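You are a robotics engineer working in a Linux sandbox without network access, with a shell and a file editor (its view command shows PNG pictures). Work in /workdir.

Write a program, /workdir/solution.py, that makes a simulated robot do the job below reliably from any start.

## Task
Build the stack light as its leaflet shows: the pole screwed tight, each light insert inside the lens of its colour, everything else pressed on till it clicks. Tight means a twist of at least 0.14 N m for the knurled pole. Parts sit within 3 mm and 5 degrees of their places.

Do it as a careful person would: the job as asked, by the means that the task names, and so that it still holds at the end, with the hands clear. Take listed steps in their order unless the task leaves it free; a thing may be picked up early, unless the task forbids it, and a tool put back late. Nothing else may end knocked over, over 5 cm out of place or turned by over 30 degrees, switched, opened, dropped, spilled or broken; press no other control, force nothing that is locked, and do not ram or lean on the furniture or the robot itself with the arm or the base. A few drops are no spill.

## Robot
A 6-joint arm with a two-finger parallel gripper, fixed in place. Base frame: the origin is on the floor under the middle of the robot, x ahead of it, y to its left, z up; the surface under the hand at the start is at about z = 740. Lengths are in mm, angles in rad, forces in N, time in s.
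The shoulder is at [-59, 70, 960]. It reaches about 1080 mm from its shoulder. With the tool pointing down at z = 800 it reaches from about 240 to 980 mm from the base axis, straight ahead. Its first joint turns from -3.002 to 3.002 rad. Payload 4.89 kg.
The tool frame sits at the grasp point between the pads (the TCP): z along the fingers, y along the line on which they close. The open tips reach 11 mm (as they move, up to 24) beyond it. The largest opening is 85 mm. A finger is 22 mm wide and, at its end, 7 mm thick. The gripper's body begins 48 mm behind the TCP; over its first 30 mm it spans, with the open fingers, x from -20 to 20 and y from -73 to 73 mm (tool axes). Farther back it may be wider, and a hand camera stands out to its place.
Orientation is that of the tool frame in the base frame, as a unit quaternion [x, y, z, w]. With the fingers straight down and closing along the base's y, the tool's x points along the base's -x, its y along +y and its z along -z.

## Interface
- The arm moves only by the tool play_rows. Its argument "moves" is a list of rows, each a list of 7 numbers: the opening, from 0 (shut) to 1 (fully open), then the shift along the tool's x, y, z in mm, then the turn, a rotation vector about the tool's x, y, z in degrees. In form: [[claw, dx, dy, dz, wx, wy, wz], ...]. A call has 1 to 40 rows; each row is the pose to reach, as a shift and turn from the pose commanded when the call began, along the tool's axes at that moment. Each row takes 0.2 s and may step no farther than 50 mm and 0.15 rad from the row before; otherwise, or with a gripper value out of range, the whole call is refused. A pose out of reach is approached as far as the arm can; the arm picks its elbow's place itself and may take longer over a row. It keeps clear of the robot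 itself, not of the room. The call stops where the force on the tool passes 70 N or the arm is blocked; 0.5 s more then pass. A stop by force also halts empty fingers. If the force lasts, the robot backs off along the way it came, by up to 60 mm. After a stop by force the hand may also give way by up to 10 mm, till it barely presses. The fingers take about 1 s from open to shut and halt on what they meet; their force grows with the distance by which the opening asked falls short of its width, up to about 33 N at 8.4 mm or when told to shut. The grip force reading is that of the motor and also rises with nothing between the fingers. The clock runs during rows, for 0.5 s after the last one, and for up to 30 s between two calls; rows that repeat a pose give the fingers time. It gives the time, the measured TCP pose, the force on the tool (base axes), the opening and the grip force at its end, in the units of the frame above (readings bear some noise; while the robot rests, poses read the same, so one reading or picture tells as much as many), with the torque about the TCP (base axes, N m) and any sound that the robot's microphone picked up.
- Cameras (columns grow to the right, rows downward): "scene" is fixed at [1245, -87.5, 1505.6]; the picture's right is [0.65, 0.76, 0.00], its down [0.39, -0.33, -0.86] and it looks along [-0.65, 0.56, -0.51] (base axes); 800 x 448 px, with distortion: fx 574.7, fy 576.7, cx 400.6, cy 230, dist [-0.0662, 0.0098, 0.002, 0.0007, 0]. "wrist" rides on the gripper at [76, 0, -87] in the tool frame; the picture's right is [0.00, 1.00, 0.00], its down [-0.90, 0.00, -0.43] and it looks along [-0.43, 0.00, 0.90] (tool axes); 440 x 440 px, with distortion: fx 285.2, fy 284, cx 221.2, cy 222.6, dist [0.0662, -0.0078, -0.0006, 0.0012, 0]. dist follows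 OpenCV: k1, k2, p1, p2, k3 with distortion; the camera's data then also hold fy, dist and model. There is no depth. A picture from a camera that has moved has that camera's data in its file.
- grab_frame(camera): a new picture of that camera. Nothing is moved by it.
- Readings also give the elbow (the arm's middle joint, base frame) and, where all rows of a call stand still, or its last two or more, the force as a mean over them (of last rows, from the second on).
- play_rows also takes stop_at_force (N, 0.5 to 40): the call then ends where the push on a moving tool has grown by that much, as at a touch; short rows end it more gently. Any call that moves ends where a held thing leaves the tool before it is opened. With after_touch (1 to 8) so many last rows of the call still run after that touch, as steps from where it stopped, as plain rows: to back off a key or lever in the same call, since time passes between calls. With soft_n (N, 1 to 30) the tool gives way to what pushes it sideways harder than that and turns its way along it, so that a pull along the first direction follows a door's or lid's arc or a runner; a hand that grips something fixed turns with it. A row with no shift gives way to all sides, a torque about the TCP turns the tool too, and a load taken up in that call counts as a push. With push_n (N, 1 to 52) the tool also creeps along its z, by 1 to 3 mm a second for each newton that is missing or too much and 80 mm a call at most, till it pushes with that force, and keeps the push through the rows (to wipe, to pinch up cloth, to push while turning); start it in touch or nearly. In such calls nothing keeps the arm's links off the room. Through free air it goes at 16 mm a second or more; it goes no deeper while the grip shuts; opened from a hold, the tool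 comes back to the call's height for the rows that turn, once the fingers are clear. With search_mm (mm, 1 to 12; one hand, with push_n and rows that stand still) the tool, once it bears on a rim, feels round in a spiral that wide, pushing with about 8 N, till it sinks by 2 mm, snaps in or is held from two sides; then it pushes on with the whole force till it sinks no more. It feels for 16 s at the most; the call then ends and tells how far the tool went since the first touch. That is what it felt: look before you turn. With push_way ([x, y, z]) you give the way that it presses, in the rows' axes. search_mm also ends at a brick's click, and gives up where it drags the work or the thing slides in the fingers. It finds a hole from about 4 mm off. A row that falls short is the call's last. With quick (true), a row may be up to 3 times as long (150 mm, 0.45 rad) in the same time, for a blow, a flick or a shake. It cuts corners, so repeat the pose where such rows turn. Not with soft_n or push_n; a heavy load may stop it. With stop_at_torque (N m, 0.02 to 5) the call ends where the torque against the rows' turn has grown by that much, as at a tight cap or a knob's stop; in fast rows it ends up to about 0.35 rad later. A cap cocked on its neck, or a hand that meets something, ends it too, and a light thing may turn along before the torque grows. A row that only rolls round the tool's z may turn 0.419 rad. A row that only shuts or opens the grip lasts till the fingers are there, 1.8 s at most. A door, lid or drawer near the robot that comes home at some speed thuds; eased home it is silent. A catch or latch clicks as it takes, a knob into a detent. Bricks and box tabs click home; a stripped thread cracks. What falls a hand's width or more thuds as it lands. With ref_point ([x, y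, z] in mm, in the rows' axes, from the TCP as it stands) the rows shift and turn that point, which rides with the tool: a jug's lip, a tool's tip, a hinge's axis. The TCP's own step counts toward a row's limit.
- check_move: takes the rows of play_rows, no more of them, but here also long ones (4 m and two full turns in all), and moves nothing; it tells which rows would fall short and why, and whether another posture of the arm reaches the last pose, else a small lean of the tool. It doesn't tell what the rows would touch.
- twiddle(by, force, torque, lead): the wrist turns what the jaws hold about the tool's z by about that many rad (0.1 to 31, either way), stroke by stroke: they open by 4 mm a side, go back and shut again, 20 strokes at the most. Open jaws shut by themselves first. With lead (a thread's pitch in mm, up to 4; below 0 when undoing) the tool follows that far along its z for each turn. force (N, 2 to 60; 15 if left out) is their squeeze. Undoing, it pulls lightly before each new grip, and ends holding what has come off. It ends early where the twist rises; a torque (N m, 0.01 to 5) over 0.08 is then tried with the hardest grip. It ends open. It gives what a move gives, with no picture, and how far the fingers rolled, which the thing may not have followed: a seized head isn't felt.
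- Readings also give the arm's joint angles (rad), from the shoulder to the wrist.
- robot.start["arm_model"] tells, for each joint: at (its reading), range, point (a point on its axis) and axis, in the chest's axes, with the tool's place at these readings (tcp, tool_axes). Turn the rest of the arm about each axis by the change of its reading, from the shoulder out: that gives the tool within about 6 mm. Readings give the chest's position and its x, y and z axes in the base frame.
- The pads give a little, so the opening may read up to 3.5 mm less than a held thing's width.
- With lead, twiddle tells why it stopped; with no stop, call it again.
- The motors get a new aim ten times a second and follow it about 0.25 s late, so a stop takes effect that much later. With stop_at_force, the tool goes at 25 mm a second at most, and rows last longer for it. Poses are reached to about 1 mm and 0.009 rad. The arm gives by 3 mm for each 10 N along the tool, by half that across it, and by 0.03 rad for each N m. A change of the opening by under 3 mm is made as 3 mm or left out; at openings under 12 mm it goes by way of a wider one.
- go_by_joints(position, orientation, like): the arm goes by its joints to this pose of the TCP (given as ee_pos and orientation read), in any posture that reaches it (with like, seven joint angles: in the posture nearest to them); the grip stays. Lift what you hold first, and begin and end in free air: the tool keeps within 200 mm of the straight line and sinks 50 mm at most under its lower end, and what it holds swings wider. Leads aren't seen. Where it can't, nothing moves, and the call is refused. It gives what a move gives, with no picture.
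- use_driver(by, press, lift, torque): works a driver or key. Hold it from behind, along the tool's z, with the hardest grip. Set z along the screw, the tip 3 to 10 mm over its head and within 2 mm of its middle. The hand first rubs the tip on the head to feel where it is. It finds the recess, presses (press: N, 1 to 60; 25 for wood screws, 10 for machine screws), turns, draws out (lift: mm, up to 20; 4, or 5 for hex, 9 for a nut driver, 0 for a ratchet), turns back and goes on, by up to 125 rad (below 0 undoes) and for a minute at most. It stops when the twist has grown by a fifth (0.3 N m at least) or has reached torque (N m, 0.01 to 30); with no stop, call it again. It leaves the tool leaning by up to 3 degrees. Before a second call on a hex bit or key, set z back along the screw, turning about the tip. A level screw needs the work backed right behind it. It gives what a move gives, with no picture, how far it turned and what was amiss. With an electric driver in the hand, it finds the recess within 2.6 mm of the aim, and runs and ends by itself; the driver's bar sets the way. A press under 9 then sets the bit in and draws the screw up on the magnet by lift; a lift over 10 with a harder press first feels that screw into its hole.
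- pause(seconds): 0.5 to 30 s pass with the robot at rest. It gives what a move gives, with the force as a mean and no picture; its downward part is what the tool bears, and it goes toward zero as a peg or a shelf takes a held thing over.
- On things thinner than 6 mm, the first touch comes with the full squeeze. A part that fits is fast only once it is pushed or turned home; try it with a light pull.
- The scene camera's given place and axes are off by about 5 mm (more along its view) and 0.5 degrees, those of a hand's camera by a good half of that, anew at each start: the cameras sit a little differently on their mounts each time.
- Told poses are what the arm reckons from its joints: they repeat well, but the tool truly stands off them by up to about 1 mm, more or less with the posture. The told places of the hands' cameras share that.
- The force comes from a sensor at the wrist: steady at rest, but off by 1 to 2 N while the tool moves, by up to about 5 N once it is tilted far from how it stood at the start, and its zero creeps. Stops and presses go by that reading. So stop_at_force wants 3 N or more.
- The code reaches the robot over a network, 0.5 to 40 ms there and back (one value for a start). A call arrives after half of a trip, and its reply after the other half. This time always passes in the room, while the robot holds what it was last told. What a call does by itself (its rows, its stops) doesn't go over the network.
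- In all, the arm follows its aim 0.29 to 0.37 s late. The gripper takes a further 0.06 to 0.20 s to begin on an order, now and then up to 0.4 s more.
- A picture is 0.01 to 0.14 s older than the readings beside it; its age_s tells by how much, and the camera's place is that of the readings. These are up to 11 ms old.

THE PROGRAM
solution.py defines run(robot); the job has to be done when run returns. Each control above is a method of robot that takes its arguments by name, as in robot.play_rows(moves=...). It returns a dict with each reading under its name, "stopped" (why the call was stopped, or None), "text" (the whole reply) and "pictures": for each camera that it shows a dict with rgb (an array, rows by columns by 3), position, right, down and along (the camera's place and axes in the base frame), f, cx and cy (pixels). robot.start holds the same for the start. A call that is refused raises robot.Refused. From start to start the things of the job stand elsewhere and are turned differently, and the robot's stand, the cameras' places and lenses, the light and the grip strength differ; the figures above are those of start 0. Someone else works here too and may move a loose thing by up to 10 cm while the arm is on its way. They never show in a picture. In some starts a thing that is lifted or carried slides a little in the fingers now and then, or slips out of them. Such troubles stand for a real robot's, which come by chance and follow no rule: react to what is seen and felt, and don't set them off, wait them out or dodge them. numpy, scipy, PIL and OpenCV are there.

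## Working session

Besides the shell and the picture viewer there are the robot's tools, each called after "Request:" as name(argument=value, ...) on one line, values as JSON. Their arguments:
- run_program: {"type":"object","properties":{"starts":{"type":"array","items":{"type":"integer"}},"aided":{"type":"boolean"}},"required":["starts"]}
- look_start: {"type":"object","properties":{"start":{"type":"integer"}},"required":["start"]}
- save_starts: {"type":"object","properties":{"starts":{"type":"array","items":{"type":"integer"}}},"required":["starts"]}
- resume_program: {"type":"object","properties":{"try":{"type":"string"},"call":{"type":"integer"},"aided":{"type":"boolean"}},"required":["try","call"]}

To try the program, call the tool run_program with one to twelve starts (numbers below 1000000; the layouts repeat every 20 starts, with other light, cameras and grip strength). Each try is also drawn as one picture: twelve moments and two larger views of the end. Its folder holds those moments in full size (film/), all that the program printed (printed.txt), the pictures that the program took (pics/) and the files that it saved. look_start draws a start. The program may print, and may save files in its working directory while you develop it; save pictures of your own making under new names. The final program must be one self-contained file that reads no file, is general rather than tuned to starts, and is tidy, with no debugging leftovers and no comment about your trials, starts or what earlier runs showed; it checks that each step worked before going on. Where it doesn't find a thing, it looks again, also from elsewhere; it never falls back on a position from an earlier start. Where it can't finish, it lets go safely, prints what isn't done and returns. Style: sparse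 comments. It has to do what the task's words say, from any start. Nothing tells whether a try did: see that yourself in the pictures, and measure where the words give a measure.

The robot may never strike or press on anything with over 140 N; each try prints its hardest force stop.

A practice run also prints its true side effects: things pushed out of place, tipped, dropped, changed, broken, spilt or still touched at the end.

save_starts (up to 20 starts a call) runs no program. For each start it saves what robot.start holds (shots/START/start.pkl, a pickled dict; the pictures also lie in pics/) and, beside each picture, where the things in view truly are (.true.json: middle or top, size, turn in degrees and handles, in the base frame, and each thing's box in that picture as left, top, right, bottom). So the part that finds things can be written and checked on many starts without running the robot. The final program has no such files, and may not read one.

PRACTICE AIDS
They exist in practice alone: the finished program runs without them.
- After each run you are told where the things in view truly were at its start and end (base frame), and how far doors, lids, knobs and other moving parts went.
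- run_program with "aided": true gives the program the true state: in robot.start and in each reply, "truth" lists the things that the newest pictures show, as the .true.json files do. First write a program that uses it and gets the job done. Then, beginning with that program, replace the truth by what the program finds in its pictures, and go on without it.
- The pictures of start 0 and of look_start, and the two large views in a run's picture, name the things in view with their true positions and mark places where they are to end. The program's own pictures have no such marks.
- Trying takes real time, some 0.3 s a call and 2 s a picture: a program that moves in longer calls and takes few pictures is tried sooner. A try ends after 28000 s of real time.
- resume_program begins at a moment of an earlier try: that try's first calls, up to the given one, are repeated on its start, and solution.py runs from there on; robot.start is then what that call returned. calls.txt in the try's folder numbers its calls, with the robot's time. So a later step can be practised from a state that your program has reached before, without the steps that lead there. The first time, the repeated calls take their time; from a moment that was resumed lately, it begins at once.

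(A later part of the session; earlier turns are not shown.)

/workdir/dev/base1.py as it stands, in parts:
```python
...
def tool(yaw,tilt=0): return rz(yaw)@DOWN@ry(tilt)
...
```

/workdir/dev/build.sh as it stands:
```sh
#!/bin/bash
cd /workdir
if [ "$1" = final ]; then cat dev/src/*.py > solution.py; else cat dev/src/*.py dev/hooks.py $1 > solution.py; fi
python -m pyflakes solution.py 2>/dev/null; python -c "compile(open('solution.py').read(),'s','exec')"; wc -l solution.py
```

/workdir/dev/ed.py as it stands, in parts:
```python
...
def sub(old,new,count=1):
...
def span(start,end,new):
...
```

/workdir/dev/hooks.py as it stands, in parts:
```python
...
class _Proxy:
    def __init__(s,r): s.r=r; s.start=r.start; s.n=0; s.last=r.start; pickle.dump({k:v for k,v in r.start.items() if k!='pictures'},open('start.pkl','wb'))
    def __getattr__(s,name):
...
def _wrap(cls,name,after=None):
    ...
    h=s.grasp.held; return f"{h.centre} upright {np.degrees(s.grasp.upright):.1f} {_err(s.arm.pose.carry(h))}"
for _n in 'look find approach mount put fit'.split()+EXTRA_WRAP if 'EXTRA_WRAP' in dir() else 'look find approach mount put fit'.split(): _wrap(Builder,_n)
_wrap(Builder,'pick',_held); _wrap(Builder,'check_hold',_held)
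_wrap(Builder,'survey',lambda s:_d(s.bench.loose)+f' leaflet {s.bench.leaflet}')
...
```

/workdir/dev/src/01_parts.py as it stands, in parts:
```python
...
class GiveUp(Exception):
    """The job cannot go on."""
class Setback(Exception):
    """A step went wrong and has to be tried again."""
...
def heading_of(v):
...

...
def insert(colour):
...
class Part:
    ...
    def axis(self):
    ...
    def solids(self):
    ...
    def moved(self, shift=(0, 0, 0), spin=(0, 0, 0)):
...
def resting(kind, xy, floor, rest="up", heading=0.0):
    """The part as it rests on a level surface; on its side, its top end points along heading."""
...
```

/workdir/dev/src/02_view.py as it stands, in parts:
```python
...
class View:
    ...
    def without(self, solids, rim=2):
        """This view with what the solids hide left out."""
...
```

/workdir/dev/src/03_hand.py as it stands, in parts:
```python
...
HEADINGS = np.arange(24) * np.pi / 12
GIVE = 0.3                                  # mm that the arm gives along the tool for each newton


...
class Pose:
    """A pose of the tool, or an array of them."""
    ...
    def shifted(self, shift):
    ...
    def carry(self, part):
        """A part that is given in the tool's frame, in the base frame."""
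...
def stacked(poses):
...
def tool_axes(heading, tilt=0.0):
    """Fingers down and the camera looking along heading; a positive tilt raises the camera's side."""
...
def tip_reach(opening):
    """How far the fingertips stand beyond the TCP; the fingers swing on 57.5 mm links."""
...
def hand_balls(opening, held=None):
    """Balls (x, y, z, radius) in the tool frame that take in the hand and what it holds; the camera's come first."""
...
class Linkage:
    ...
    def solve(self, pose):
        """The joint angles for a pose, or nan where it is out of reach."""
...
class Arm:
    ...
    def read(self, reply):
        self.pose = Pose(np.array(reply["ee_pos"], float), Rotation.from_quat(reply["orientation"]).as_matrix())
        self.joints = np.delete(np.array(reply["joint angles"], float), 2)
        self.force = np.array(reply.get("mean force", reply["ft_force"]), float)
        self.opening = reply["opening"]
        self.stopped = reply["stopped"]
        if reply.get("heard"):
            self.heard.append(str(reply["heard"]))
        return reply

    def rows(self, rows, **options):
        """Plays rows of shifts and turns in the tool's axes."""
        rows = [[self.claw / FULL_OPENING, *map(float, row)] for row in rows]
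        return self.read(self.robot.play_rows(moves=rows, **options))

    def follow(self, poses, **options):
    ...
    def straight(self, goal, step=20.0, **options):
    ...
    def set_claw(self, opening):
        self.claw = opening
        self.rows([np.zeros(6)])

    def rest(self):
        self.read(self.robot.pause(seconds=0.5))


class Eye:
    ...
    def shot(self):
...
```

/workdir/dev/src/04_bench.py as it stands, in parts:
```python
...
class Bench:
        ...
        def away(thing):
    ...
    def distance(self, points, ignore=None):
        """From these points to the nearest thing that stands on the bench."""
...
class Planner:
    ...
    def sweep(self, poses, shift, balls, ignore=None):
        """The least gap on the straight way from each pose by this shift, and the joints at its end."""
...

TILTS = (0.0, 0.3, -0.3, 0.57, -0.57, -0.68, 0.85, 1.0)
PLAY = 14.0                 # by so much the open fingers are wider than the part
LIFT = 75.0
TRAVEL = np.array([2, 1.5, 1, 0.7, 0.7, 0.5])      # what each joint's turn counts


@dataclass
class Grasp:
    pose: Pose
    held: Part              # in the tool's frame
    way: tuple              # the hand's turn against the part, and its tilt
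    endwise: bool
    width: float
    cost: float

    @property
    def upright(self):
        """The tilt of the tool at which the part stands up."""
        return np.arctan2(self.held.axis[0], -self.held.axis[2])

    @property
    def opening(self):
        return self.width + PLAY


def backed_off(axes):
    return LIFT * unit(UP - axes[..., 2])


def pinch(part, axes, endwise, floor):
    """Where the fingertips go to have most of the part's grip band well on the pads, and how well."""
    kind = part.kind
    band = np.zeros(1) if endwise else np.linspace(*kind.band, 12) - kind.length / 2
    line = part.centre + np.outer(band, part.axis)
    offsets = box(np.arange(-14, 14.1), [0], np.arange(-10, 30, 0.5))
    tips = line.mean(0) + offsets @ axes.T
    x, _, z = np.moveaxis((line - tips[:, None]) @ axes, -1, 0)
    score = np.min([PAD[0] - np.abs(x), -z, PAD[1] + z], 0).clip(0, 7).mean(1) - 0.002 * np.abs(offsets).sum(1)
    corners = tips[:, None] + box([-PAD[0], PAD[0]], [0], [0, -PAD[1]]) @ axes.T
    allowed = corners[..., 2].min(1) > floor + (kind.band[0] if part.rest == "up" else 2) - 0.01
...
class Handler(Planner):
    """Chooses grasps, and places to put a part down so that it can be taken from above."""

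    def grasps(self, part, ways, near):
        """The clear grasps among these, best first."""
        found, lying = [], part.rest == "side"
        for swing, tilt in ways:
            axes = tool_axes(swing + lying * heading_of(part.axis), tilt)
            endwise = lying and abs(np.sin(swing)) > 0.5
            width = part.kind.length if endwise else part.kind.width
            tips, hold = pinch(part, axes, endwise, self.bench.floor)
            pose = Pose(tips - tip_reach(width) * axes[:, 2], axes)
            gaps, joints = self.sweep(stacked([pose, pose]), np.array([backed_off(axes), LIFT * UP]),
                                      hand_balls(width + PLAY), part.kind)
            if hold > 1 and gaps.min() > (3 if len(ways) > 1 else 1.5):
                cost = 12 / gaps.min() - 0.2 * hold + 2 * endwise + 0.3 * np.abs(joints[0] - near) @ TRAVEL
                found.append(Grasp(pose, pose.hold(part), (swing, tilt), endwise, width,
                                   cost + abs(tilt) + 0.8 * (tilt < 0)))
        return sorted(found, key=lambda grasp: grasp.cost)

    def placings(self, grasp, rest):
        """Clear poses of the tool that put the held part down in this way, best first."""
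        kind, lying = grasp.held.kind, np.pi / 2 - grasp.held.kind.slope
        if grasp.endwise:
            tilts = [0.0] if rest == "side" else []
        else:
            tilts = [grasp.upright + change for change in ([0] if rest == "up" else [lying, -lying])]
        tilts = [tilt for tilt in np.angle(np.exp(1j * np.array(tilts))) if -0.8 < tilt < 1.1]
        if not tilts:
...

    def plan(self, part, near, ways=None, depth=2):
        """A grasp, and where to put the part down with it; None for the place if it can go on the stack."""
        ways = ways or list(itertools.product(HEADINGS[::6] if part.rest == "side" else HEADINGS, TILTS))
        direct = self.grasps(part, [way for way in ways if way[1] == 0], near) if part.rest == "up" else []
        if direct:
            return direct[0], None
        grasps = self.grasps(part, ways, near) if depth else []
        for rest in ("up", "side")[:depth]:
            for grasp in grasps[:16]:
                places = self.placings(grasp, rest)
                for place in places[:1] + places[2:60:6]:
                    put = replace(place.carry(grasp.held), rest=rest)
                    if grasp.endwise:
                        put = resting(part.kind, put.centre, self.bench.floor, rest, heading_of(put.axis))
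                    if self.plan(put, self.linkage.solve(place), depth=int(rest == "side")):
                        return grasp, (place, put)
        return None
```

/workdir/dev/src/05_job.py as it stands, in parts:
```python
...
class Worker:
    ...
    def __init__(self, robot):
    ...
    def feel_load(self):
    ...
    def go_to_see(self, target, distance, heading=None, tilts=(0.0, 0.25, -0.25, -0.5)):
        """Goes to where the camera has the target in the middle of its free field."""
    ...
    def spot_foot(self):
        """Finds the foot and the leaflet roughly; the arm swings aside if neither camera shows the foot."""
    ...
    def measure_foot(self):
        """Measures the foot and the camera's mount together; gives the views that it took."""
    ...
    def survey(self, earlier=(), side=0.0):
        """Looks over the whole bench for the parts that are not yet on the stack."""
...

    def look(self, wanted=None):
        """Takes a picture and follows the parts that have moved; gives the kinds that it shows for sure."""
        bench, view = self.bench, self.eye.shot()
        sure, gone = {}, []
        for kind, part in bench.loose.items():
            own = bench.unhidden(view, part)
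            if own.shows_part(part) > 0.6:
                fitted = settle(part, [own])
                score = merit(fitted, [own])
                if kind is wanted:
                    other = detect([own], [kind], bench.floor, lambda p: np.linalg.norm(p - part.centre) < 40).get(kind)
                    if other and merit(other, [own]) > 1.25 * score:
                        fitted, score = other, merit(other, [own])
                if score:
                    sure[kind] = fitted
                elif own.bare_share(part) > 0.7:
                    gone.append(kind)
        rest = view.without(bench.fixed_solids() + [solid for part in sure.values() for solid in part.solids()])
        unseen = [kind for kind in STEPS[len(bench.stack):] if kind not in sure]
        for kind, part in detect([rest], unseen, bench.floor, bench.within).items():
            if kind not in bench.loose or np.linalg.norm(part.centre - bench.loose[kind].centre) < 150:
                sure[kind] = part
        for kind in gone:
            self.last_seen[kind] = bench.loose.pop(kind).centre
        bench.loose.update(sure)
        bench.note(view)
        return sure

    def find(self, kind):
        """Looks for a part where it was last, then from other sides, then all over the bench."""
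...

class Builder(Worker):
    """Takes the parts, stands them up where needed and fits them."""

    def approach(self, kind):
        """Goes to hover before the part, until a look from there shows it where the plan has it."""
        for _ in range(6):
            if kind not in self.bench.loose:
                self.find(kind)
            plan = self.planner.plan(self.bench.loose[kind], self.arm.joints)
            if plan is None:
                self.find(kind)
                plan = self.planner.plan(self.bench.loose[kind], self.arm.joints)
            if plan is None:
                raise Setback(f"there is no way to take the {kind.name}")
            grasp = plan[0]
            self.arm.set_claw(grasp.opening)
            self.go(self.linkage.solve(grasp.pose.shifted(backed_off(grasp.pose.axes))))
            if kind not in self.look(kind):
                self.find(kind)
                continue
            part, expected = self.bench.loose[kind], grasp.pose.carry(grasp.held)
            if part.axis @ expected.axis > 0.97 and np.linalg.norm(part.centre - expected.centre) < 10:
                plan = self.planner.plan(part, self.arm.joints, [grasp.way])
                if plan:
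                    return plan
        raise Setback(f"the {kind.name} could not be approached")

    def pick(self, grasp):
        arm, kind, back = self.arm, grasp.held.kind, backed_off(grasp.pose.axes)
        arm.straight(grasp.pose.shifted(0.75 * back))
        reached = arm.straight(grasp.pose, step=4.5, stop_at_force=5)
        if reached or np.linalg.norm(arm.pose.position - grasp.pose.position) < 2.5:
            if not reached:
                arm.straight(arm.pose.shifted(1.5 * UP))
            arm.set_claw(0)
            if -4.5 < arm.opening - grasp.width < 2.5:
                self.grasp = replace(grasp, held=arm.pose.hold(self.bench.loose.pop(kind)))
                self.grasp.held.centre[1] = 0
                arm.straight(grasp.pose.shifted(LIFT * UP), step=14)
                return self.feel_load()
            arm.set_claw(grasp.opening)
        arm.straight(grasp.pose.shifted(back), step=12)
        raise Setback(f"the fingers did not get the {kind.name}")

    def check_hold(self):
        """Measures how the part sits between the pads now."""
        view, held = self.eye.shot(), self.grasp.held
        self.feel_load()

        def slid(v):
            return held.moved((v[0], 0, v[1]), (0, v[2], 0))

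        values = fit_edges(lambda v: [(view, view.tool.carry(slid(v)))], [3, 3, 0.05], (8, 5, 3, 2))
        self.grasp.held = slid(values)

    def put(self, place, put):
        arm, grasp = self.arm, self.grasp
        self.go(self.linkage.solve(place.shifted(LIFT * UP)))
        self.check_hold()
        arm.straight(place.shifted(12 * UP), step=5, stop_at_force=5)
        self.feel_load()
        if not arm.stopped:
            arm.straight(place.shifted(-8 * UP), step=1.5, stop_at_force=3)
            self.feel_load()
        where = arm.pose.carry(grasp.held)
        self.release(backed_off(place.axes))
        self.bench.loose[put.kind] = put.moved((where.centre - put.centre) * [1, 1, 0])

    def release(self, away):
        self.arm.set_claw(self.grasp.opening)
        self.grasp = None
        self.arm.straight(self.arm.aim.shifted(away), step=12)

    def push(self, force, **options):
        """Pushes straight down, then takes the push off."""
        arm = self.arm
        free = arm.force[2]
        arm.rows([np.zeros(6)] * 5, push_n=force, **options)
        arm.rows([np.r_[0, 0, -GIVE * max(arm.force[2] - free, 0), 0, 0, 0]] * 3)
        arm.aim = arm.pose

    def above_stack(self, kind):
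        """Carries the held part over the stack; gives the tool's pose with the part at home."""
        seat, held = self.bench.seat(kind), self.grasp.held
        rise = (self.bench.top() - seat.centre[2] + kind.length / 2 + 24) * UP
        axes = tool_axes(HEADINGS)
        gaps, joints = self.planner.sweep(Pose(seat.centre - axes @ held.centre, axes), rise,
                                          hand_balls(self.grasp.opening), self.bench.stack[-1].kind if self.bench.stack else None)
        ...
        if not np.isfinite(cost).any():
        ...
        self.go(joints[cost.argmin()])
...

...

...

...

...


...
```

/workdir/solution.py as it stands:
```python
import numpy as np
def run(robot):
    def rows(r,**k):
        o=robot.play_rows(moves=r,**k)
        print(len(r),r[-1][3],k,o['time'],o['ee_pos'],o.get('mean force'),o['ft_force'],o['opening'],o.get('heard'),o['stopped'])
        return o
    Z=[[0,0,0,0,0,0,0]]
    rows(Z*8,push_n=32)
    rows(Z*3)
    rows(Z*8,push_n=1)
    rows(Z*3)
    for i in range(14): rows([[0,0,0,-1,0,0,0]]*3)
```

Request:
resume_program(try="010_start0", call=114)

```text
start 0: the program ran to its end; ended at 310 s after 18 calls; force stops 0; side effects: light terminal is still touched; picture: runs/012_start0/film.png
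truly, at the start (base frame, mm): knurled pole middle [760.0, 685.0, 754.0], turned 10.0 degrees; black terminal base middle [266.0, 656.0, 761.0], turned 46.0 degrees; green light insert middle [340.0, 556.0, 749.0], turned -8.0 degrees; green lens middle [394.0, 740.0, 766.0], turned -91.0 degrees; orange light insert middle [595.0, 667.0, 749.0], turned -85.0 degrees; orange lens middle [140.0, 553.0, 766.0], turned 113.0 degrees; red light insert middle [493.0, 646.0, 749.0], turned 48.0 degrees; red lens middle [470.0, 773.0, 766.0], turned 62.0 degrees; black top cover middle [411.0, 483.0, 748.0], turned 98.0 degrees; black thumb nut middle [62.0, 595.0, 747.0], turned -90.0 degrees; brass cup holder middle [0.0, 565.0, 763.0], turned -90.0 degrees; brass cup holder middle [0.0, 620.0, 763.0], turned -90.0 degrees; red suction cup middle [10.0, 675.0, 755.0], turned -90.0 degrees; brass cup holder middle [-60.0, 565.0, 763.0], turned -90.0 degrees; brass cup holder middle [-60.0, 620.0, 763.0], turned -90.0 degrees; red suction cup middle [-55.0, 675.0, 755.0], turned -90.0 degrees
truly, at the end (base frame, mm): knurled pole middle [420.0, 625.0, 788.0], turned -64.0 degrees; black terminal base middle [420.0, 625.0, 840.0], turned 31.0 degrees; green light insert middle [340.0, 556.0, 749.0], turned -8.0 degrees; green lens middle [394.0, 740.0, 766.0], turned -91.0 degrees; orange light insert middle [595.0, 667.0, 749.0], turned -85.0 degrees; orange lens middle [140.0, 553.0, 766.0], turned 113.0 degrees; red light insert middle [493.0, 646.0, 749.0], turned 48.0 degrees; red lens middle [470.0, 773.0, 766.0], turned 62.0 degrees; black top cover middle [411.0, 483.0, 748.0], turned 98.0 degrees; stack light leaflet middle [420.0, 934.0, 873.0], turned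 0.0 degrees; black thumb nut middle [62.0, 595.0, 747.0], turned -90.0 degrees; red suction cup middle [10.0, 675.0, 755.0], turned -90.0 degrees; brass cup holder middle [0.0, 620.0, 763.0], turned -90.0 degrees; brass cup holder middle [0.0, 565.0, 763.0], turned -90.0 degrees
8 0 {'push_n': 32} 288.1 [421.5, 625.2, 827.1] [-3.61, -5.4, 23.25] [-3.9, -5.5, 27.3] 45.5 snap None
3 0 {} 289.4 [421.5, 625.2, 827.1] [-3.74, -5.59, 27.43] [-3.7, -5.5, 27.3] 45.5 None None
8 0 {'push_n': 1} 291.6 [421.5, 625.2, 827.1] [-0.71, -1.44, 3.77] [-0.4, -0.7, 0.3] 45.5 None None
3 0 {} 292.9 [421.5, 625.2, 827.1] [-0.41, -1.04, 0.27] [-0.3, -1.4, 0.1] 45.5 None None
3 -1 {} 294.1 [421.5, 625.2, 827.1] [-0.14, -0.79, -2.37] [-0.3, -0.7, -2.3] 45.5 None None
3 -1 {} 295.4 [421.5, 625.2, 827.2] [-0.12, -0.9, -5.42] [-0.2, -1.2, -5.6] 45.5 None None
3 -1 {} 296.6 [421.5, 625.2, 827.2] [-0.16, -1.04, -8.42] [-0.5, -1.1, -8.5] 45.5 None None
3 -1 {} 297.9 [421.5, 625.2, 827.2] [-0.24, -1.25, -11.52] [-0.3, -1.4, -12.2] 45.5 None None
3 -1 {} 299.1 [421.5, 625.2, 827.2] [-0.25, -1.41, -14.53] [-0.4, -1.6, -15.0] 45.5 None None
3 -1 {} 300.3 [421.5, 625.2, 827.2] [-0.22, -1.58, -17.61] [-0.3, -1.6, -18.1] 45.5 None None
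3 -1 {} 301.7 [421.6, 625.1, 835.0] [-1.02, -1.46, -0.39] [-0.3, -0.6, -1.0] 45.5 pop None
3 -1 {} 303.0 [421.3, 625.2, 835.8] [-0.17, -0.39, -0.68] [-0.2, -0.5, -0.6] 45.5 None None
3 -1 {} 304.2 [421.4, 625.0, 836.6] [-0.09, -0.44, -0.73] [0.0, -0.4, -0.9] 45.5 None None
3 -1 {} 305.5 [421.6, 624.9, 837.5] [-0.45, -0.48, -0.81] [-0.5, -0.5, -0.9] 45.5 None None
3 -1 {} 306.7 [421.5, 625.1, 838.3] [-0.17, -0.32, -0.78] [-0.3, 0.0, -0.7] 45.5 None None
3 -1 {} 307.9 [421.5, 625.1, 839.2] [0.14, -0.41, -0.79] [-0.1, -0.2, -0.8] 45.5 None None
3 -1 {} 309.2 [421.3, 625.0, 840.7] [0.2, -0.22, -0.67] [0.2, -0.4, -0.8] 45.5 None None
3 -1 {} 310.4 [421.4, 625.3, 841.8] [-0.02, -0.09, -0.86] [0.0, 0.1, -1.0] 45.5 None None
```

```bash
cd /workdir
cat > /tmp/e.py <<'EOF'
import sys; sys.path.insert(0,'dev')
from ed import *
span('TILTS = (0.0','def backed_off','''TILTS = (0.0, 0.3, -0.3, 0.57, -0.57, -0.68, 0.85, 1.0)
LIFT = 75.0
TRAVEL = np.array([2, 1.5, 1, 0.7, 0.7, 0.5])      # what each joint's turn counts


@dataclass
class Way:
    """How the hand comes at a part."""
    swing: float            # its heading, against the part's if that lies
    tilt: float
    play: float = 14.0      # by so much the open fingers are wider than the part
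    margin: float = 3.0     # the least gap to other things


def ways_to(part, tight):
    if part.rest != "side":
        swings = HEADINGS
    else:
        swings = [swing + skew for swing in HEADINGS[::6] for skew in ((0, 0.26, -0.26) if tight else (0,))]
    return [Way(swing, tilt, *((8.0, 0.5) if tight else ())) for swing in swings for tilt in TILTS]


@dataclass
class Grasp:
    pose: Pose
    held: Part              # in the tool's frame
    way: Way
    endwise: bool
    width: float
    opening: float
    cost: float

    @property
    def upright(self):
        """The tilt of the tool at which the part stands up."""
        return np.arctan2(self.held.axis[0], -self.held.axis[2])


''')
span('    def grasps(self, part, ways, near):','    def placings(','''    def grasps(self, part, ways, near):
        """The clear grasps among these, best first."""
        found, lying = [], part.rest == "side"
        for way in ways:
            axes = tool_axes(way.swing + lying * heading_of(part.axis), way.tilt)
            skew = lying * np.angle(np.exp(4j * way.swing)) / 4
            endwise = lying and abs(np.sin(way.swing)) > 0.5
            width = part.kind.length if endwise else part.kind.width
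            opening = width + way.play + 2 * PAD[0] * abs(skew)
            squared = part.moved(spin=skew * UP)
            tips, hold = pinch(squared, axes, endwise, self.bench.floor)
            pose = Pose(tips - tip_reach(width) * axes[:, 2], axes)
            gaps, joints = self.sweep(stacked([pose, pose]), np.array([backed_off(axes), LIFT * UP]),
                                      hand_balls(opening), part.kind)
            if hold > 1 and gaps.min() > way.margin:
                cost = (12 / max(gaps.min(), 1) - 0.2 * hold + 2 * endwise + 8 * abs(skew) + abs(way.tilt)
                        + 0.8 * (way.tilt < 0) + 0.3 * np.abs(joints[0] - near) @ TRAVEL)
                found.append(Grasp(pose, pose.hold(squared), way, endwise, width, opening, cost))
        return sorted(found, key=lambda grasp: grasp.cost)

''')
span('    def plan(self, part, near, ways=None, depth=2):',None,'''    def laid(self, grasp, place, rest):
        """The held part as it rests once it is let go at this place."""
        part = place.carry(grasp.held)
        return resting(part.kind, part.centre, self.bench.floor, rest, heading_of(part.axis))

    def plan(self, part, near, ways=None, depth=2, aside=False):
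        """A grasp, and the place and rest to put the part down in; these are None if it can go on the stack."""
        ways = ways or ways_to(part, tight=False)
        if part.rest == "up" and not aside:
            for grasp in self.grasps(part, [way for way in ways if way.tilt == 0], near):
                return grasp, None, None
        grasps = self.grasps(part, ways, near) if depth else []
        for rest in ("up", "side")[:depth]:
            for grasp in grasps[:16]:
                places = self.placings(grasp, rest)
                for place in places[:1] + places[2:60:6]:
                    if self.plan(self.laid(grasp, place, rest), self.linkage.solve(place), depth=int(rest == "side")):
                        return grasp, place, rest
        return None

    def supposing(self, without, stack):
        """A planner for the bench without some loose parts and with more kinds on the stack."""
        bench = copy.copy(self.bench)
        bench.loose = {kind: part for kind, part in bench.loose.items() if kind not in without}
        bench.stack = list(bench.stack)
        for kind in stack:
            bench.stack.append(bench.seat(kind))
        return Handler(self.linkage, bench)

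    def soon_blocked(self, near):
        """The later parts that could not be taken from beside the stack as it will be by then."""
        to_do = STEPS[len(self.bench.stack):]
        for k, kind in enumerate(to_do):
            part = self.bench.loose.get(kind)
            if k and part and np.linalg.norm((part.centre - self.bench.origin)[:2]) < 150:
                if not self.supposing(to_do[:k], to_do[:k]).plan(part, near):
                    yield kind

    def in_the_way(self, part, near):
        """The neighbours without which this part could be taken."""
        for other in self.bench.loose.values():
            if other is not part and np.linalg.norm(other.centre - part.centre) < 150:
                if self.supposing([other.kind], []).plan(part, near):
                    yield other.kind


''')
sub('''        rows = [[self.claw / FULL_OPENING, *map(float, row)] for row in rows]
        return self.read(self.robot.play_rows(moves=rows, **options))
''','''        rows = [[self.claw / FULL_OPENING, *map(float, row)] for row in rows]
        return self.call(self.robot.play_rows, moves=rows, **options)
''')
sub('''    def rows(self, rows, **options):
''','''    def call(self, control, **options):
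        try:
            return self.read(control(**options))
        except self.robot.Refused as refusal:
            raise Setback(f"a move was refused ({refusal})") from None

    def rows(self, rows, **options):
''')
sub('''        self.claw = opening
''','''        self.claw = min(opening, FULL_OPENING)
''')
sub('''        self.read(self.robot.pause(seconds=0.5))
''','''        self.call(self.robot.pause, seconds=0.5)

    def push(self, force, **options):
        """Pushes along the tool, then takes the push off."""
        self.rows([np.zeros(6)] * 8, push_n=force, **options)
        self.rows([np.zeros(6)] * 8, push_n=1)
        self.aim = self.pose
''')
sub('''        self.opening = reply["opening"]
''','''        self.twist = reply["wrist_torque"][2]
        self.opening = reply["opening"]
''')
sub('''    def look(self, wanted=None):
        """Takes a picture and follows the parts that have moved; gives the kinds that it shows for sure."""
        bench, view = self.bench, self.eye.shot()
        sure, gone = {}, []
''','''    def look(self, wanted=None, view=None):
        """Follows the parts that have moved; gives the kinds that the picture shows for sure."""
        bench, view = self.bench, view or self.eye.shot()
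        sure, gone = {}, []
''')
sub('''        unseen = [kind for kind in STEPS[len(bench.stack):] if kind not in sure]
''','''        held = self.grasp and self.grasp.held.kind
        unseen = [kind for kind in STEPS[len(bench.stack):] if kind not in sure and kind is not held]
''')
span('class Builder(Worker):',None,'''class Builder(Worker):
    """Takes the parts, stands them up where needed and fits them."""

    def choose(self, kind, aside):
        part = self.bench.loose[kind]
        return (self.planner.plan(part, self.arm.joints, aside=aside)
                or self.planner.plan(part, self.arm.joints, ways_to(part, tight=True), aside=aside))

    def approach(self, kind, aside):
        """Goes to hover before the part, until a look from there shows it where the plan has it."""
        for _ in range(6):
            if kind not in self.bench.loose:
                self.find(kind)
            plan = self.choose(kind, aside)
            if plan is None:
                self.find(kind)
                plan = self.choose(kind, aside)
            if plan is None:
                return None
            grasp, expected = plan[0], self.bench.loose[kind]
            self.arm.set_claw(grasp.opening)
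            self.go(self.linkage.solve(grasp.pose.shifted(backed_off(grasp.pose.axes))))
            if kind not in self.look(kind):
                self.find(kind)
                continue
            part = self.bench.loose[kind]
            if part.axis @ expected.axis > 0.97 and np.linalg.norm(part.centre - expected.centre) < 10:
                way = replace(grasp.way, margin=grasp.way.margin - 1.5)
                plan = self.planner.plan(part, self.arm.joints, [way], aside=aside)
                if plan:
                    return plan
        raise Setback(f"the {kind.name} could not be approached")

    def pick(self, grasp):
        arm, kind, back = self.arm, grasp.held.kind, backed_off(grasp.pose.axes)
        arm.straight(grasp.pose.shifted(0.75 * back))
        reached = arm.straight(grasp.pose, step=4.5, stop_at_force=5)
        if reached or np.linalg.norm(arm.pose.position - grasp.pose.position) < 2.5:
            if not reached:
                arm.straight(arm.pose.shifted(1.5 * UP))
            arm.set_claw(0)
            if -4.5 < arm.opening - grasp.width < 2.5:
                self.grasp = replace(grasp, held=arm.pose.hold(grasp.pose.carry(grasp.held)))
                self.grasp.held.centre[1] = 0
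                del self.bench.loose[kind]
                arm.straight(grasp.pose.shifted(LIFT * UP), step=14)
                return self.feel_load()
            arm.set_claw(grasp.opening)
        arm.straight(grasp.pose.shifted(back), step=12)
        raise Setback(f"the fingers did not get the {kind.name}")

    def check_hold(self):
        """Measures how the part sits between the pads now; gives the view of the rest."""
        view, held = self.eye.shot(), self.grasp.held
        self.feel_load()
        return view.without(view.tool.carry(self.grasp.held).solids(), 8)

    def put(self, place, rest):
        arm, kind = self.arm, self.grasp.held.kind
        self.go(self.linkage.solve(place.shifted(LIFT * UP)))
        self.look(view=self.check_hold())
        if self.planner.sweep(stacked([place]), LIFT * UP, hand_balls(self.grasp.opening))[0] < 1 \\
                or self.bench.distance(place.carry(self.grasp.held).centre) < kind.radius + 4:
            raise Setback(f"the place for the {kind.name} is no longer free")
        arm.straight(place.shifted(12 * UP), step=5, stop_at_force=5)
        self.feel_load()
        if not arm.stopped:
            arm.straight(place.shifted(-8 * UP), step=1.5, stop_at_force=3)
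            self.feel_load()
        self.bench.loose[kind] = self.planner.laid(self.grasp, arm.pose, rest)
        self.release(backed_off(place.axes))

    def put_back(self):
        """Puts the held part down on any free place."""
        for rest in ("up", "side"):
            for place in self.planner.placings(self.grasp, rest)[:40:8]:
                with contextlib.suppress(Setback):
                    self.put(place, rest)
                if not self.grasp:
                    return
        raise GiveUp(f"there is no place to put the {self.grasp.held.kind.name} down")

    def release(self, away):
        self.arm.set_claw(self.grasp.opening)
        self.grasp = None
        self.arm.straight(self.arm.aim.shifted(away), step=12)

    def above_stack(self, kind):
        """Carries the held part over the stack; gives the tool's pose with the part at home, and the way down."""
        bench, held = self.bench, self.grasp.held
        seat = bench.seat(kind)
        rise = (bench.top() - seat.centre[2] + kind.length / 2 + 24) * UP
        axes = tool_axes(HEADINGS)
        gaps, joints = self.planner.sweep(Pose(seat.centre - axes @ held.centre, axes), rise,
                                          hand_balls(self.grasp.opening), bench.stack[-1].kind if bench.stack else None)
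        cost = 0.3 * np.abs(joints - self.arm.joints) @ TRAVEL - 0.1 * np.minimum(gaps, 25)
        if gaps.max() < -50:
            raise GiveUp("the stack is out of reach")
        best = np.where(gaps > -50, cost, np.inf).argmin()
        self.go(joints[best])
        self.check_hold()
        axes = tool_axes(HEADINGS[best], self.grasp.upright)
        home = Pose(seat.centre - axes @ self.grasp.held.centre, axes)
        self.arm.straight(home.shifted(rise))
        return home, rise

    def enter(self, kind, home):
        """Lowers the part onto the stack and feels for the way in; tells whether it found it."""
        arm = self.arm
        arm.straight(home.shifted((kind.sink + 3) * UP), step=4, stop_at_force=5)
        if not arm.stopped:
            arm.straight(home.shifted(-2 * UP), step=2, stop_at_force=5)
        for search in (4, 8, None):
            self.feel_load()
            if arm.pose.position[2] - home.position[2] < kind.sink - 3:
                return True
            if search:
                arm.push(8, search_mm=search)
        return False

    def is_fast(self):
        """Tries the held part with a light pull."""
        arm = self.arm
        arm.rest()
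        before, start = arm.force[2], arm.aim
        arm.rows([[0, 0, -1.4, 0, 0, 0]] * 3)
        fast = before - arm.force[2] > 2.2 and arm.pose.position[2] - start.position[2] < 0.7
        arm.rows([[0, 0, 1.4, 0, 0, 0]] * 2)
        return fast

    def press_top(self, kind, rise):
        """Presses on the part that was let go with the shut fingertips; gives how far it stands too high."""
        arm, seat = self.arm, self.bench.seat(kind)
        touch = Pose(seat.centre + (kind.length / 2 + tip_reach(0)) * UP, arm.aim.axes)
        arm.straight(touch.shifted(rise))
        arm.set_claw(0)
        arm.straight(touch.shifted(-3 * UP), step=2, stop_at_force=4)
        arm.push(kind.push + 8)
        proud = arm.pose.position[2] - touch.position[2]
        arm.straight(touch.shifted(rise), step=12)
        return proud

    def screw(self):
        """Screws the pole down and tightens it; tells whether it took the whole twist."""
        arm, rolled = self.arm, 0.0
        arm.push(6)
        for _ in range(4):
            rolled += arm.call(arm.robot.twiddle, by=22, force=20, torque=TIGHT, lead=LEAD).get("fingers rolled", 0)
            if arm.stopped:
                break
        arm.aim = arm.pose
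        free = arm.twist
        arm.set_claw(0)
        for _ in range(12):
            arm.rows([[0, 0, 0, 0, 0, 2]] * 3)
            if arm.twist - free > TIGHT:
                break
        tight = arm.twist - free > 0.8 * TIGHT
        arm.aim = arm.pose
        return tight

    def mount(self, kind):
        arm = self.arm
        home, rise = self.above_stack(kind)
        arm.heard.clear()
        if not self.enter(kind, home):
            arm.straight(home.shifted(rise), step=8)
            raise Setback(f"the {kind.name} did not go in")
        if kind is POLE:
            fast = self.screw()
        else:
            arm.push(kind.push)
            fast = self.is_fast() and "snap" in arm.heard
        self.release(home.position - arm.aim.position + rise + 20 * UP)
        if kind is POLE and not fast:
            raise GiveUp("the pole does not come tight")
        if not fast and self.press_top(kind, rise) > 1.2 and "snap" not in arm.heard:
            raise GiveUp(f"the {kind.name} does not click home")
        self.bench.stack.append(self.bench.seat(kind))

    def handle(self, kind, aside=False):
        """Takes the part and puts it on the stack or, as a step toward that, on the bench."""
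        plan = self.approach(kind, aside)
        if plan is None:
            other = None if aside else next(self.planner.in_the_way(self.bench.loose[kind], self.arm.joints), None)
            if other is None:
                raise Setback(f"there is no way to take the {kind.name}")
            return self.handle(other, aside=True)
        grasp, place, rest = plan
        self.pick(grasp)
        if place:
            self.put(place, rest)
        else:
            self.mount(kind)

    def attempt(self, kind, aside=False):
        try:
            self.handle(kind, aside)
        except Setback as trouble:
            print(f"Trying again: {trouble}.")
            if self.grasp:
                self.put_back()

    def fit(self, kind):
        for _ in range(4):
            early = next(self.planner.soon_blocked(self.arm.joints), None)
            if early is None:
                break
            self.attempt(early, aside=True)
        for _ in range(12):
            self.attempt(kind)
            if self.bench.stack and self.bench.stack[-1].kind is kind:
                return
        raise GiveUp(f"the {kind.name} could not be fitted")

    def withdraw(self):
        """Sets down whatever is still held and takes the hand away."""
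        arm = self.arm
        if self.grasp:
            arm.straight(arm.aim.shifted((self.bench.floor - arm.aim.position[2]) * UP), step=6, stop_at_force=4)
            self.release(LIFT * UP)
        if self.bench:
            self.go_to_see(np.r_[self.bench.origin[:2], self.bench.top()], 330)


def run(robot):
    builder = Builder(robot)
    try:
        builder.spot_foot()
        builder.survey(builder.measure_foot())
        for kind in STEPS:
            builder.fit(kind)
    except (GiveUp, Setback) as trouble:
        done = len(builder.bench.stack) if builder.bench else 0
        print(f"Stopped: {trouble}. Not fitted: {', '.join(kind.name for kind in STEPS[done:])}.")
    with contextlib.suppress(Setback):
        builder.withdraw()
''')
sub('''GIVE = 0.3                                  # mm that the arm gives along the tool for each newton
''','')
sub('''    def __init__(s,r): s.r=r;''','''    def __init__(s,r): s.r=r; s.Refused=r.Refused;''')
sub('''for _n in 'look find approach mount put fit'.split()+EXTRA_WRAP if 'EXTRA_WRAP' in dir() else 'look find approach mount put fit'.split(): _wrap(Builder,_n)
''','''for _n in 'look find approach mount put fit handle enter is_fast press_top screw put_back'.split(): _wrap(Builder,_n)
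''')
EOF
python /tmp/e.py && dev/build.sh
```

```text
1620 solution.py
```

Request:
run_program(starts=[0,1,2,3], aided=true)

```text
start 0: the program ran to its end; ended at 733 s after 371 calls; force stops 0; side effects: none; picture: runs/013_start0/film.png
truly, at the start (base frame, mm): knurled pole middle [760.0, 685.0, 754.0], turned 10.0 degrees; black terminal base middle [266.0, 656.0, 761.0], turned 46.0 degrees; green light insert middle [340.0, 556.0, 749.0], turned -8.0 degrees; green lens middle [394.0, 740.0, 766.0], turned -91.0 degrees; orange light insert middle [595.0, 667.0, 749.0], turned -85.0 degrees; orange lens middle [140.0, 553.0, 766.0], turned 113.0 degrees; red light insert middle [493.0, 646.0, 749.0], turned 48.0 degrees; red lens middle [470.0, 773.0, 766.0], turned 62.0 degrees; black top cover middle [411.0, 483.0, 748.0], turned 98.0 degrees; black thumb nut middle [62.0, 595.0, 747.0], turned -90.0 degrees; brass cup holder middle [0.0, 565.0, 763.0], turned -90.0 degrees; brass cup holder middle [0.0, 620.0, 763.0], turned -90.0 degrees; red suction cup middle [10.0, 675.0, 755.0], turned -90.0 degrees; brass cup holder middle [-60.0, 565.0, 763.0], turned -90.0 degrees; brass cup holder middle [-60.0, 620.0, 763.0], turned -90.0 degrees; red suction cup middle [-55.0, 675.0, 755.0], turned -90.0 degrees
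truly, at the end (base frame, mm): knurled pole middle [420.0, 625.0, 788.0], turned -41.0 degrees; black terminal base middle [420.0, 625.0, 825.0], turned 40.0 degrees; green lens middle [420.0, 625.0, 862.0], turned -90.0 degrees; orange lens middle [420.0, 625.0, 904.0], turned 100.0 degrees; red lens middle [420.0, 625.0, 946.0], turned 63.0 degrees; black top cover middle [420.0, 625.0, 971.0], turned 111.0 degrees
Trying again: the fingers did not get the terminal base.
calls 371 shots 47 time 732.8 cpu 49

start 1: the program ran to its end; ended at 767 s after 384 calls; force stops 0; side effects: none; picture: runs/013_start1/film.png
truly, at the start (base frame, mm): knurled pole middle [549.0, 677.0, 754.0], turned -150.0 degrees; black terminal base middle [463.0, 584.0, 761.0], turned 120.0 degrees; green light insert middle [201.0, 599.0, 749.0], turned 37.0 degrees; green lens middle [334.0, 506.0, 766.0], turned -149.0 degrees; orange light insert middle [536.0, 521.0, 749.0], turned 138.0 degrees; orange lens middle [466.0, 671.0, 766.0], turned 95.0 degrees; red light insert middle [219.0, 681.0, 749.0], turned 105.0 degrees; red lens middle [368.0, 756.0, 766.0], turned 143.0 degrees; black top cover middle [317.0, 432.0, 748.0], turned 8.0 degrees; black thumb nut middle [12.0, 595.0, 747.0], turned -90.0 degrees; brass cup holder middle [-50.0, 565.0, 763.0], turned -90.0 degrees; brass cup holder middle [-50.0, 620.0, 763.0], turned -90.0 degrees; red suction cup middle [-40.0, 675.0, 755.0], turned -90.0 degrees; brass cup holder middle [-110.0, 565.0, 763.0], turned -90.0 degrees; brass cup holder middle [-110.0, 620.0, 763.0], turned -90.0 degrees; red suction cup middle [-105.0, 675.0, 755.0], turned -90.0 degrees
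truly, at the end (base frame, mm): knurled pole middle [370.0, 625.0, 788.0], turned 0.0 degrees; black terminal base middle [370.0, 625.0, 825.0], turned 131.0 degrees; green lens middle [370.0, 625.0, 862.0], turned -151.0 degrees; orange lens middle [370.0, 625.0, 904.0], turned 95.0 degrees; red lens middle [370.0, 625.0, 946.0], turned 143.0 degrees; black top cover middle [370.0, 625.0, 971.0], turned 23.0 degrees
Trying again: the fingers did not get the terminal base.
calls 384 shots 49 time 766.9 cpu 56

start 2: the program ran to its end; ended at 658 s after 322 calls; force stops 0; side effects: none; picture: runs/013_start2/film.png
truly, at the start (base frame, mm): knurled pole middle [732.0, 458.0, 754.0], turned -172.0 degrees; black terminal base middle [319.0, 470.0, 761.0], turned 0.0 degrees; green light insert middle [347.0, 585.0, 749.0], turned 143.0 degrees; green lens middle [600.0, 648.0, 766.0], turned 135.0 degrees; orange light insert middle [669.0, 733.0, 749.0], turned 120.0 degrees; orange lens middle [486.0, 742.0, 766.0], turned 151.0 degrees; red light insert middle [172.0, 524.0, 749.0], turned -89.0 degrees; red lens middle [379.0, 731.0, 766.0], turned -87.0 degrees; black top cover middle [260.0, 617.0, 748.0], turned -39.0 degrees; black thumb nut middle [112.0, 595.0, 747.0], turned -90.0 degrees; brass cup holder middle [50.0, 565.0, 763.0], turned -90.0 degrees; brass cup holder middle [50.0, 620.0, 763.0], turned -90.0 degrees; brass cup holder middle [-10.0, 565.0, 763.0], turned -90.0 degrees; red suction cup middle [60.0, 675.0, 755.0], turned -90.0 degrees; brass cup holder middle [-10.0, 620.0, 763.0], turned -90.0 degrees; red suction cup middle [-5.0, 675.0, 755.0], turned -90.0 degrees
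truly, at the end (base frame, mm): knurled pole middle [470.0, 625.0, 788.0], turned -54.0 degrees; black terminal base middle [470.0, 625.0, 825.0], turned -1.0 degrees; green lens middle [470.0, 625.0, 862.0], turned 133.0 degrees; orange lens middle [470.0, 625.0, 904.0], turned 151.0 degrees; red lens middle [470.0, 625.0, 946.0], turned -103.0 degrees; black top cover middle [470.0, 625.0, 971.0], turned -54.0 degrees
calls 322 shots 39 time 657.5 cpu 34

start 3: the program ran to its end; ended at 501 s after 267 calls; force stops 0; side effects: none; picture: runs/013_start3/film.png
truly, at the start (base frame, mm): knurled pole middle [491.0, 674.0, 754.0], turned -134.0 degrees; black terminal base middle [272.0, 715.0, 761.0], turned 154.0 degrees; green light insert middle [421.0, 694.0, 749.0], turned 92.0 degrees; green lens middle [607.0, 536.0, 766.0], turned 62.0 degrees; orange light insert middle [443.0, 471.0, 749.0], turned -150.0 degrees; orange lens middle [443.0, 593.0, 766.0], turned 16.0 degrees; red light insert middle [570.0, 748.0, 749.0], turned -29.0 degrees; red lens middle [137.0, 561.0, 766.0], turned -2.0 degrees; black top cover middle [36.0, 743.0, 748.0], turned -168.0 degrees; black thumb nut middle [-38.0, 545.0, 747.0], turned -90.0 degrees; brass cup holder middle [-100.0, 515.0, 763.0], turned -90.0 degrees; brass cup holder middle [-100.0, 570.0, 763.0], turned -90.0 degrees; red suction cup middle [-90.0, 625.0, 755.0], turned -90.0 degrees; brass cup holder middle [-160.0, 515.0, 763.0], turned -90.0 degrees; brass cup holder middle [-160.0, 570.0, 763.0], turned -90.0 degrees; red suction cup middle [-155.0, 625.0, 755.0], turned -90.0 degrees
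truly, at the end (base frame, mm): knurled pole middle [320.0, 575.0, 788.0], turned -43.0 degrees; black terminal base middle [320.0, 575.0, 825.0], turned 138.0 degrees; green lens middle [320.0, 575.0, 862.0], turned 74.0 degrees; orange light insert middle [443.0, 471.0, 749.0], turned -150.0 degrees; orange lens middle [437.0, 517.0, 766.0], turned 27.0 degrees; red light insert middle [570.0, 748.0, 749.0], turned -29.0 degrees; red lens middle [137.0, 561.0, 766.0], turned -2.0 degrees; black top cover middle [36.0, 743.0, 748.0], turned -168.0 degrees; stack light leaflet middle [320.0, 884.0, 873.0], turned 0.0 degrees
Trying again: the fingers did not get the orange light insert.
Trying again: the fingers did not get the orange light insert.
Trying again: the fingers did not get the orange light insert.
Trying again: the fingers did not get the orange light insert.
Trying again: the fingers did not get the orange light insert.
Trying again: the fingers did not get the orange light insert.
Trying again: the fingers did not get the orange light insert.
Trying again: the fingers did not get the orange light insert.
Trying again: the fingers did not get the orange light insert.
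Trying again: the fingers did not get the orange light insert.
Trying again: the fingers did not get the orange light insert.
Trying again: the fingers did not get the orange light insert.
Stopped: the orange light insert could not be fitted. Not fitted: orange light insert, orange lens, red light insert, red lens, top cover.
calls 267 shots 40 time 501.5 cpu 45
```

```bash
cd /workdir && cat > dev/sm.sh <<'EOF'
#!/bin/bash
# compact summary of logs
for d in "$@"; do echo "== $d"; grep -E "^handle|= pick|= check_hold|raised|= is_fast|= press_top|= screw|twiddle|search_mm|= enter False|thud|pop|crack|^find|^survey|leant|slid" $d/log.txt | sed -E 's/ \[[0-9.]+s\]//; s/light insert/ins/g; s/  += //; s/ +/ /g' | awk '/^handle/{printf "\n%s",$0;next}{printf " | %s",substr($0,1,110)}' | sed 's/^handle //; s/upright/u/g; s/check_hold/ch/g; s/ False |/ |/'; echo; done
EOF
chmod +x dev/sm.sh; dev/sm.sh runs/013_start0 runs/013_start3; grep -B14 -m1 'pick raised' runs/013_start0/log.txt | cut -c1-250;  grep -B16 -m1 'pick raised' runs/013_start3/log.txt | cut -c1-250
```

```text
== runs/013_start0
 | survey (V, V, V, V, V, V)
red ins True | pick [-5.2 0. 18.8] u -174.2 err [ 0.2 -0.2 -0.1] tilt 90 | ch V [-5.2 0. 18.8] u -174.2 err [0.2 0.4 0.1] tilt 101
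knurled pole | pick [-15.6 0. 6.9] u 129.4 err [ 0.6 -0.7 0.1] tilt 97 | ch V [-15.6 0. 6.9] u 129.4 err [ 0.8 -0.1 0.1] tilt 97
knurled pole | pick [-4.6 0. 21.1] u 58.2 err [ 0.7 -0.3 -0. ] tilt 97 | ch V [-4.6 0. 21.1] u 58.2 err [ 0. -0.9 0.6] tilt 0
knurled pole | pick [ 0.3 0. 19.7] u -0.1 err [ 0.2 -0.4 0.5] tilt 0 | ch V [ 0.3 0. 19.7] u -0.1 err [-0.2 -0.5 0.3] tilt 0 |  #104 twiddle {'by': 22, 'force': 20, 'torque': 0.22, 'lead': 1.5} t 256.6 p [420.5 624.6 809.7] F [-0. -0.6 0 |  #105 twiddle {'by': 22, 'force': 20, 'torque': 0.22, 'lead': 1.5} t 281.5 p [421. 625. 810.] F [ 0.1 -0.4 -0. | screw True 
terminal base |  pick raised Setback('the fingers did not get the terminal base') |  handle raised Setback('the fingers did not get the terminal base')
terminal base | pick [0. 0. 6.4] u 0.1 err [-0.1 -0.3 0.3] tilt 0 | ch V [0. 0. 6.4] u 0.1 err [ 0.6 -0.3 -0.1] tilt 0 | is_fast True 
green ins | pick [-2. 0. 25.] u 57.1 err [ 1. 0.1 -0.5] tilt 90 | ch V [-2. 0. 25.] u 57.1 err [ 0.2 -0.2 -0.6] tilt 1
green ins | pick [ 0.4 0. 20.3] u 0.1 err [-0.2 -0.2 0.2] tilt 0 | ch V [ 0.4 0. 20.3] u 0.1 err [-0. 0. -0.3] tilt 0 | is_fast True 
green lens | pick [0.1 0. 7.1] u -0.2 err [ 0.6 -0.3 -0.1] tilt 0 | ch V [0.1 0. 7.1] u -0.2 err [-0.3 0.1 0. ] tilt 1 | is_fast True 
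orange ins | pick [-4.7 0. 17.9] u 89.8 err [0.2 0.3 0.2] tilt 90 | ch V [-4.7 0. 17.9] u 89.8 err [ 0.5 -0.4 0.4] tilt 90
orange ins | pick [-2.1 0. 24. ] u 56.9 err [ 0.7 -0.7 -0.7] tilt 89 | ch V [-2.1 0. 24. ] u 56.9 err [0.7 0.5 0.7] tilt 0
orange ins | pick [-0.4 0. 20.6] u 0.0 err [ 0.5 -0.8 -0.3] tilt 0 | ch V [-0.4 0. 20.6] u 0.0 err [ 0.2 -0.2 0.2] tilt 0 | is_fast True 
orange lens | pick [0.1 0. 6.9] u -0.1 err [ 0.3 -0.6 -0.4] tilt 0 | ch V [0.1 0. 6.9] u -0.1 err [ 0.8 -0. 0.1] tilt 0 | is_fast True 
red ins | pick [-3.6 0. 21.5] u -41.3 err [-0.1 -0.4 -0. ] tilt 89 | ch V [-3.6 0. 21.5] u -41.3 err [-0.2 -0.5 1. ] tilt 1
red ins | pick [ 0. 0. 20.6] u 0.1 err [-0.1 0.2 0.4] tilt 0 | ch V [ 0. 0. 20.6] u 0.1 err [ 0.4 -0.2 -0.7] tilt 0 | is_fast True 
red lens | pick [0.6 0. 7.1] u -0.1 err [-0.1 -0.4 -0. ] tilt 0 | ch V [0.6 0. 7.1] u -0.1 err [ 0.5 -0.1 0.1] tilt 0 | is_fast True 
top cover | pick [-0.5 0. 16.1] u -0.1 err [ 0.2 -0.5 0.4] tilt 0 | ch V [-0.5 0. 16.1] u -0.1 err [ 0.1 -0.7 0.3] tilt 0 | is_fast True 
== runs/013_start3
 | survey (V, V, V, V, V, V)
knurled pole | pick [-10.3 0. 15.2] u 97.5 err [-0.3 -0.7 0.5] tilt 97 | ch V [-10.3 0. 15.2] u 97.5 err [ 0.2 -0.5 0.6] tilt 98
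knurled pole | pick [-4.9 0. 21.7] u 58.2 err [-0.7 -0.3 -0.1] tilt 97 | ch V [-4.9 0. 21.7] u 58.2 err [-0.3 -0.9 -0.5] tilt 0
knurled pole | pick [-0. 0. 19.1] u -0.1 err [-0.4 -0. 0.2] tilt 0 | ch V [-0. 0. 19.1] u -0.1 err [-0.2 -0.3 0.1] tilt 0 |  #87 twiddle {'by': 22, 'force': 20, 'torque': 0.22, 'lead': 1.5} t 215.7 p [320.2 574.7 809. ] F [ 0.5 0.1 -0 |  #88 twiddle {'by': 22, 'force': 20, 'torque': 0.22, 'lead': 1.5} t 240.2 p [320. 574.5 808.8] F [-0. 0.1 -0.2 | screw True 
terminal base | pick [0.6 0. 7.3] u 0.0 err [ 0.3 -0.6 -0.6] tilt 0 | ch V [0.6 0. 7.3] u 0.0 err [-0. -0.5 -0.1] tilt 0 | is_fast True 
green ins | pick [-3.8 0. 21.9] u -41.3 err [ 0.2 -2.2 -0.1] tilt 90 | ch V [-3.8 0. 21.9] u -41.3 err [ 0.3 -0.5 0.8] tilt 0
green ins | pick [ 0.2 0. 20.7] u -0.3 err [-0.3 -0.4 -0.4] tilt 0 | ch V [ 0.2 0. 20.7] u -0.3 err [ 0.5 0.3 -0.3] tilt 0 | is_fast True 
green lens | pick [0.4 0. 7. ] u -0.0 err [-0.3 0.1 -0.3] tilt 0 | ch V [0.4 0. 7. ] u -0.0 err [0.5 0.1 0.1] tilt 0 | is_fast True 
orange ins |  pick raised Setback('the fingers did not get the orange ins') |  handle raised Setback('the fingers did not get the orange ins')
orange ins |  pick raised Setback('the fingers did not get the orange ins') |  handle raised Setback('the fingers did not get the orange ins')
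orange ins |  pick raised Setback('the fingers did not get the orange ins') |  handle raised Setback('the fingers did not get the orange ins')
orange ins |  pick raised Setback('the fingers did not get the orange ins') |  handle raised Setback('the fingers did not get the orange ins')
orange ins |  pick raised Setback('the fingers did not get the orange ins') |  handle raised Setback('the fingers did not get the orange ins')
orange ins |  pick raised Setback('the fingers did not get the orange ins') |  handle raised Setback('the fingers did not get the orange ins')
orange ins |  pick raised Setback('the fingers did not get the orange ins') |  handle raised Setback('the fingers did not get the orange ins')
orange ins |  pick raised Setback('the fingers did not get the orange ins') |  handle raised Setback('the fingers did not get the orange ins')
orange ins |  pick raised Setback('the fingers did not get the orange ins') |  handle raised Setback('the fingers did not get the orange ins')
orange ins |  pick raised Setback('the fingers did not get the orange ins') |  handle raised Setback('the fingers did not get the orange ins')
orange ins |  pick raised Setback('the fingers did not get the orange ins') |  handle raised Setback('the fingers did not get the orange ins')
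orange ins |  pick raised Setback('the fingers did not get the orange ins') |  handle raised Setback('the fingers did not get the orange ins') |  fit raised GiveUp('the orange ins could not be fitted')
fit terminal base
handle terminal base False
approach terminal base False
   #110 rows1  t 289.5 p [420.5 624.3 863.4] F [ 0.  -0.6 -0.9] M [0.07, -0.04, 0.01] w 60.5 0.0  
   #111 rows6  t 291.3 p [268.7 652.5 842.9] F [ 0.3 -0.7 -0.3] M [0.1, 0.02, 0.0] w 60.5 0.1  
look terminal base
   #113 shot 22
  = look <terminal base up [266.2 655.6 761. ] h0 err [ 0.2 -0.4  0. ] tilt 0> <green light insert side [340.7 556.2 749. ] h172 err [0.7 0.2 0. ] tilt 90>  [0.7s]
  = approach (G(P[266.2 655.6 767.8] h15 t0.00 w46 c-0.6), None, None)  [0.9s]
pick G(P[266.2 655.6 767.8] h15 t0.00 w46 c-0.6)
   #114 rows2  t 294.1 p [266.7 656.3 824.1] F [ 0.4 -0.7 -0.5] M [0.08, 0.04, 0.01] w 60.5 0.1  
   #115 rows14 {'stop_at_force': 5} t 296.2 p [266.4 656.3 800.3] F [ 0.4 -0.5  1. ] M [0.05, 0.01, 0.04] w 60.7 0.8 stopped in row 8: the force on the tool changed by as much as was aske {'stopped in row 8': "the force on the tool changed by as much
      miss [ 0.2  0.7 32.5] [-0.3 -0.  -0.1]
   #116 rows5  t 297.8 p [266.  654.6 842.7] F [-0.3 -0.6 -0.5] M [0.1, -0.04, 0.01] w 60.5 0.0  
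   pick raised Setback('the fingers did not get the terminal base')
  = fit   [0.9s]
fit orange light insert
handle orange light insert False
approach orange light insert False
   #185 rows1  t 402.6 p [319.8 574.5 946.4] F [ 0.7  0.4 -0.9] M [-0.06, 0.1, -0.02] w 31.5 0.0  
   #186 rows11  t 405.7 p [480.2 493.8 960.1] F [ 2.3 -2.  -1.5] M [0.07, 0.33, -0.32] w 31.5 0.0  
   #187 rows6  t 407.5 p [480.3 492.8 834.3] F [ 2.2 -2.2 -1.2] M [0.11, 0.31, -0.33] w 31.5 0.1  
look orange light insert
   #189 shot 29
  = look <orange light insert side [443.  471.2 749. ] h32 err [ 0.   0.2 -0. ] tilt 90>  [0.7s]
  = approach (G(P[454.6 478.5 766.4] h32 t0.85 w17.4 c1.1), P[469.3 490.5 769.7] h-120 t-0.72, up)  [1.4s]
pick G(P[454.6 478.5 766.4] h32 t0.85 w17.4 c1.1)
   #190 rows2  t 410.4 p [474.7 490.6 818. ] F [ 2.3 -2.5 -0.3] M [0.18, 0.27, -0.37] w 31.5 0.0  
   #191 rows14 {'stop_at_force': 5} t 411.9 p [470.4 487.9 808.8] F [ 2.9 -2.  -0.1] M [0.11, 0.38, -0.38] w 31.5 0.0 stopped in row 5: the force on the tool changed by as much as was aske {'stopped in row 5': "the force on the tool changed by as muc
      miss [15.8  9.4 42.4] [-0.2  0.   0.1]
   #192 rows4  t 413.3 p [480.7 495.8 834.7] F [ 2.5 -2.3 -1.3] M [0.1, 0.36, -0.37] w 31.5 0.0  
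   pick raised Setback('the fingers did not get the orange light insert')
```

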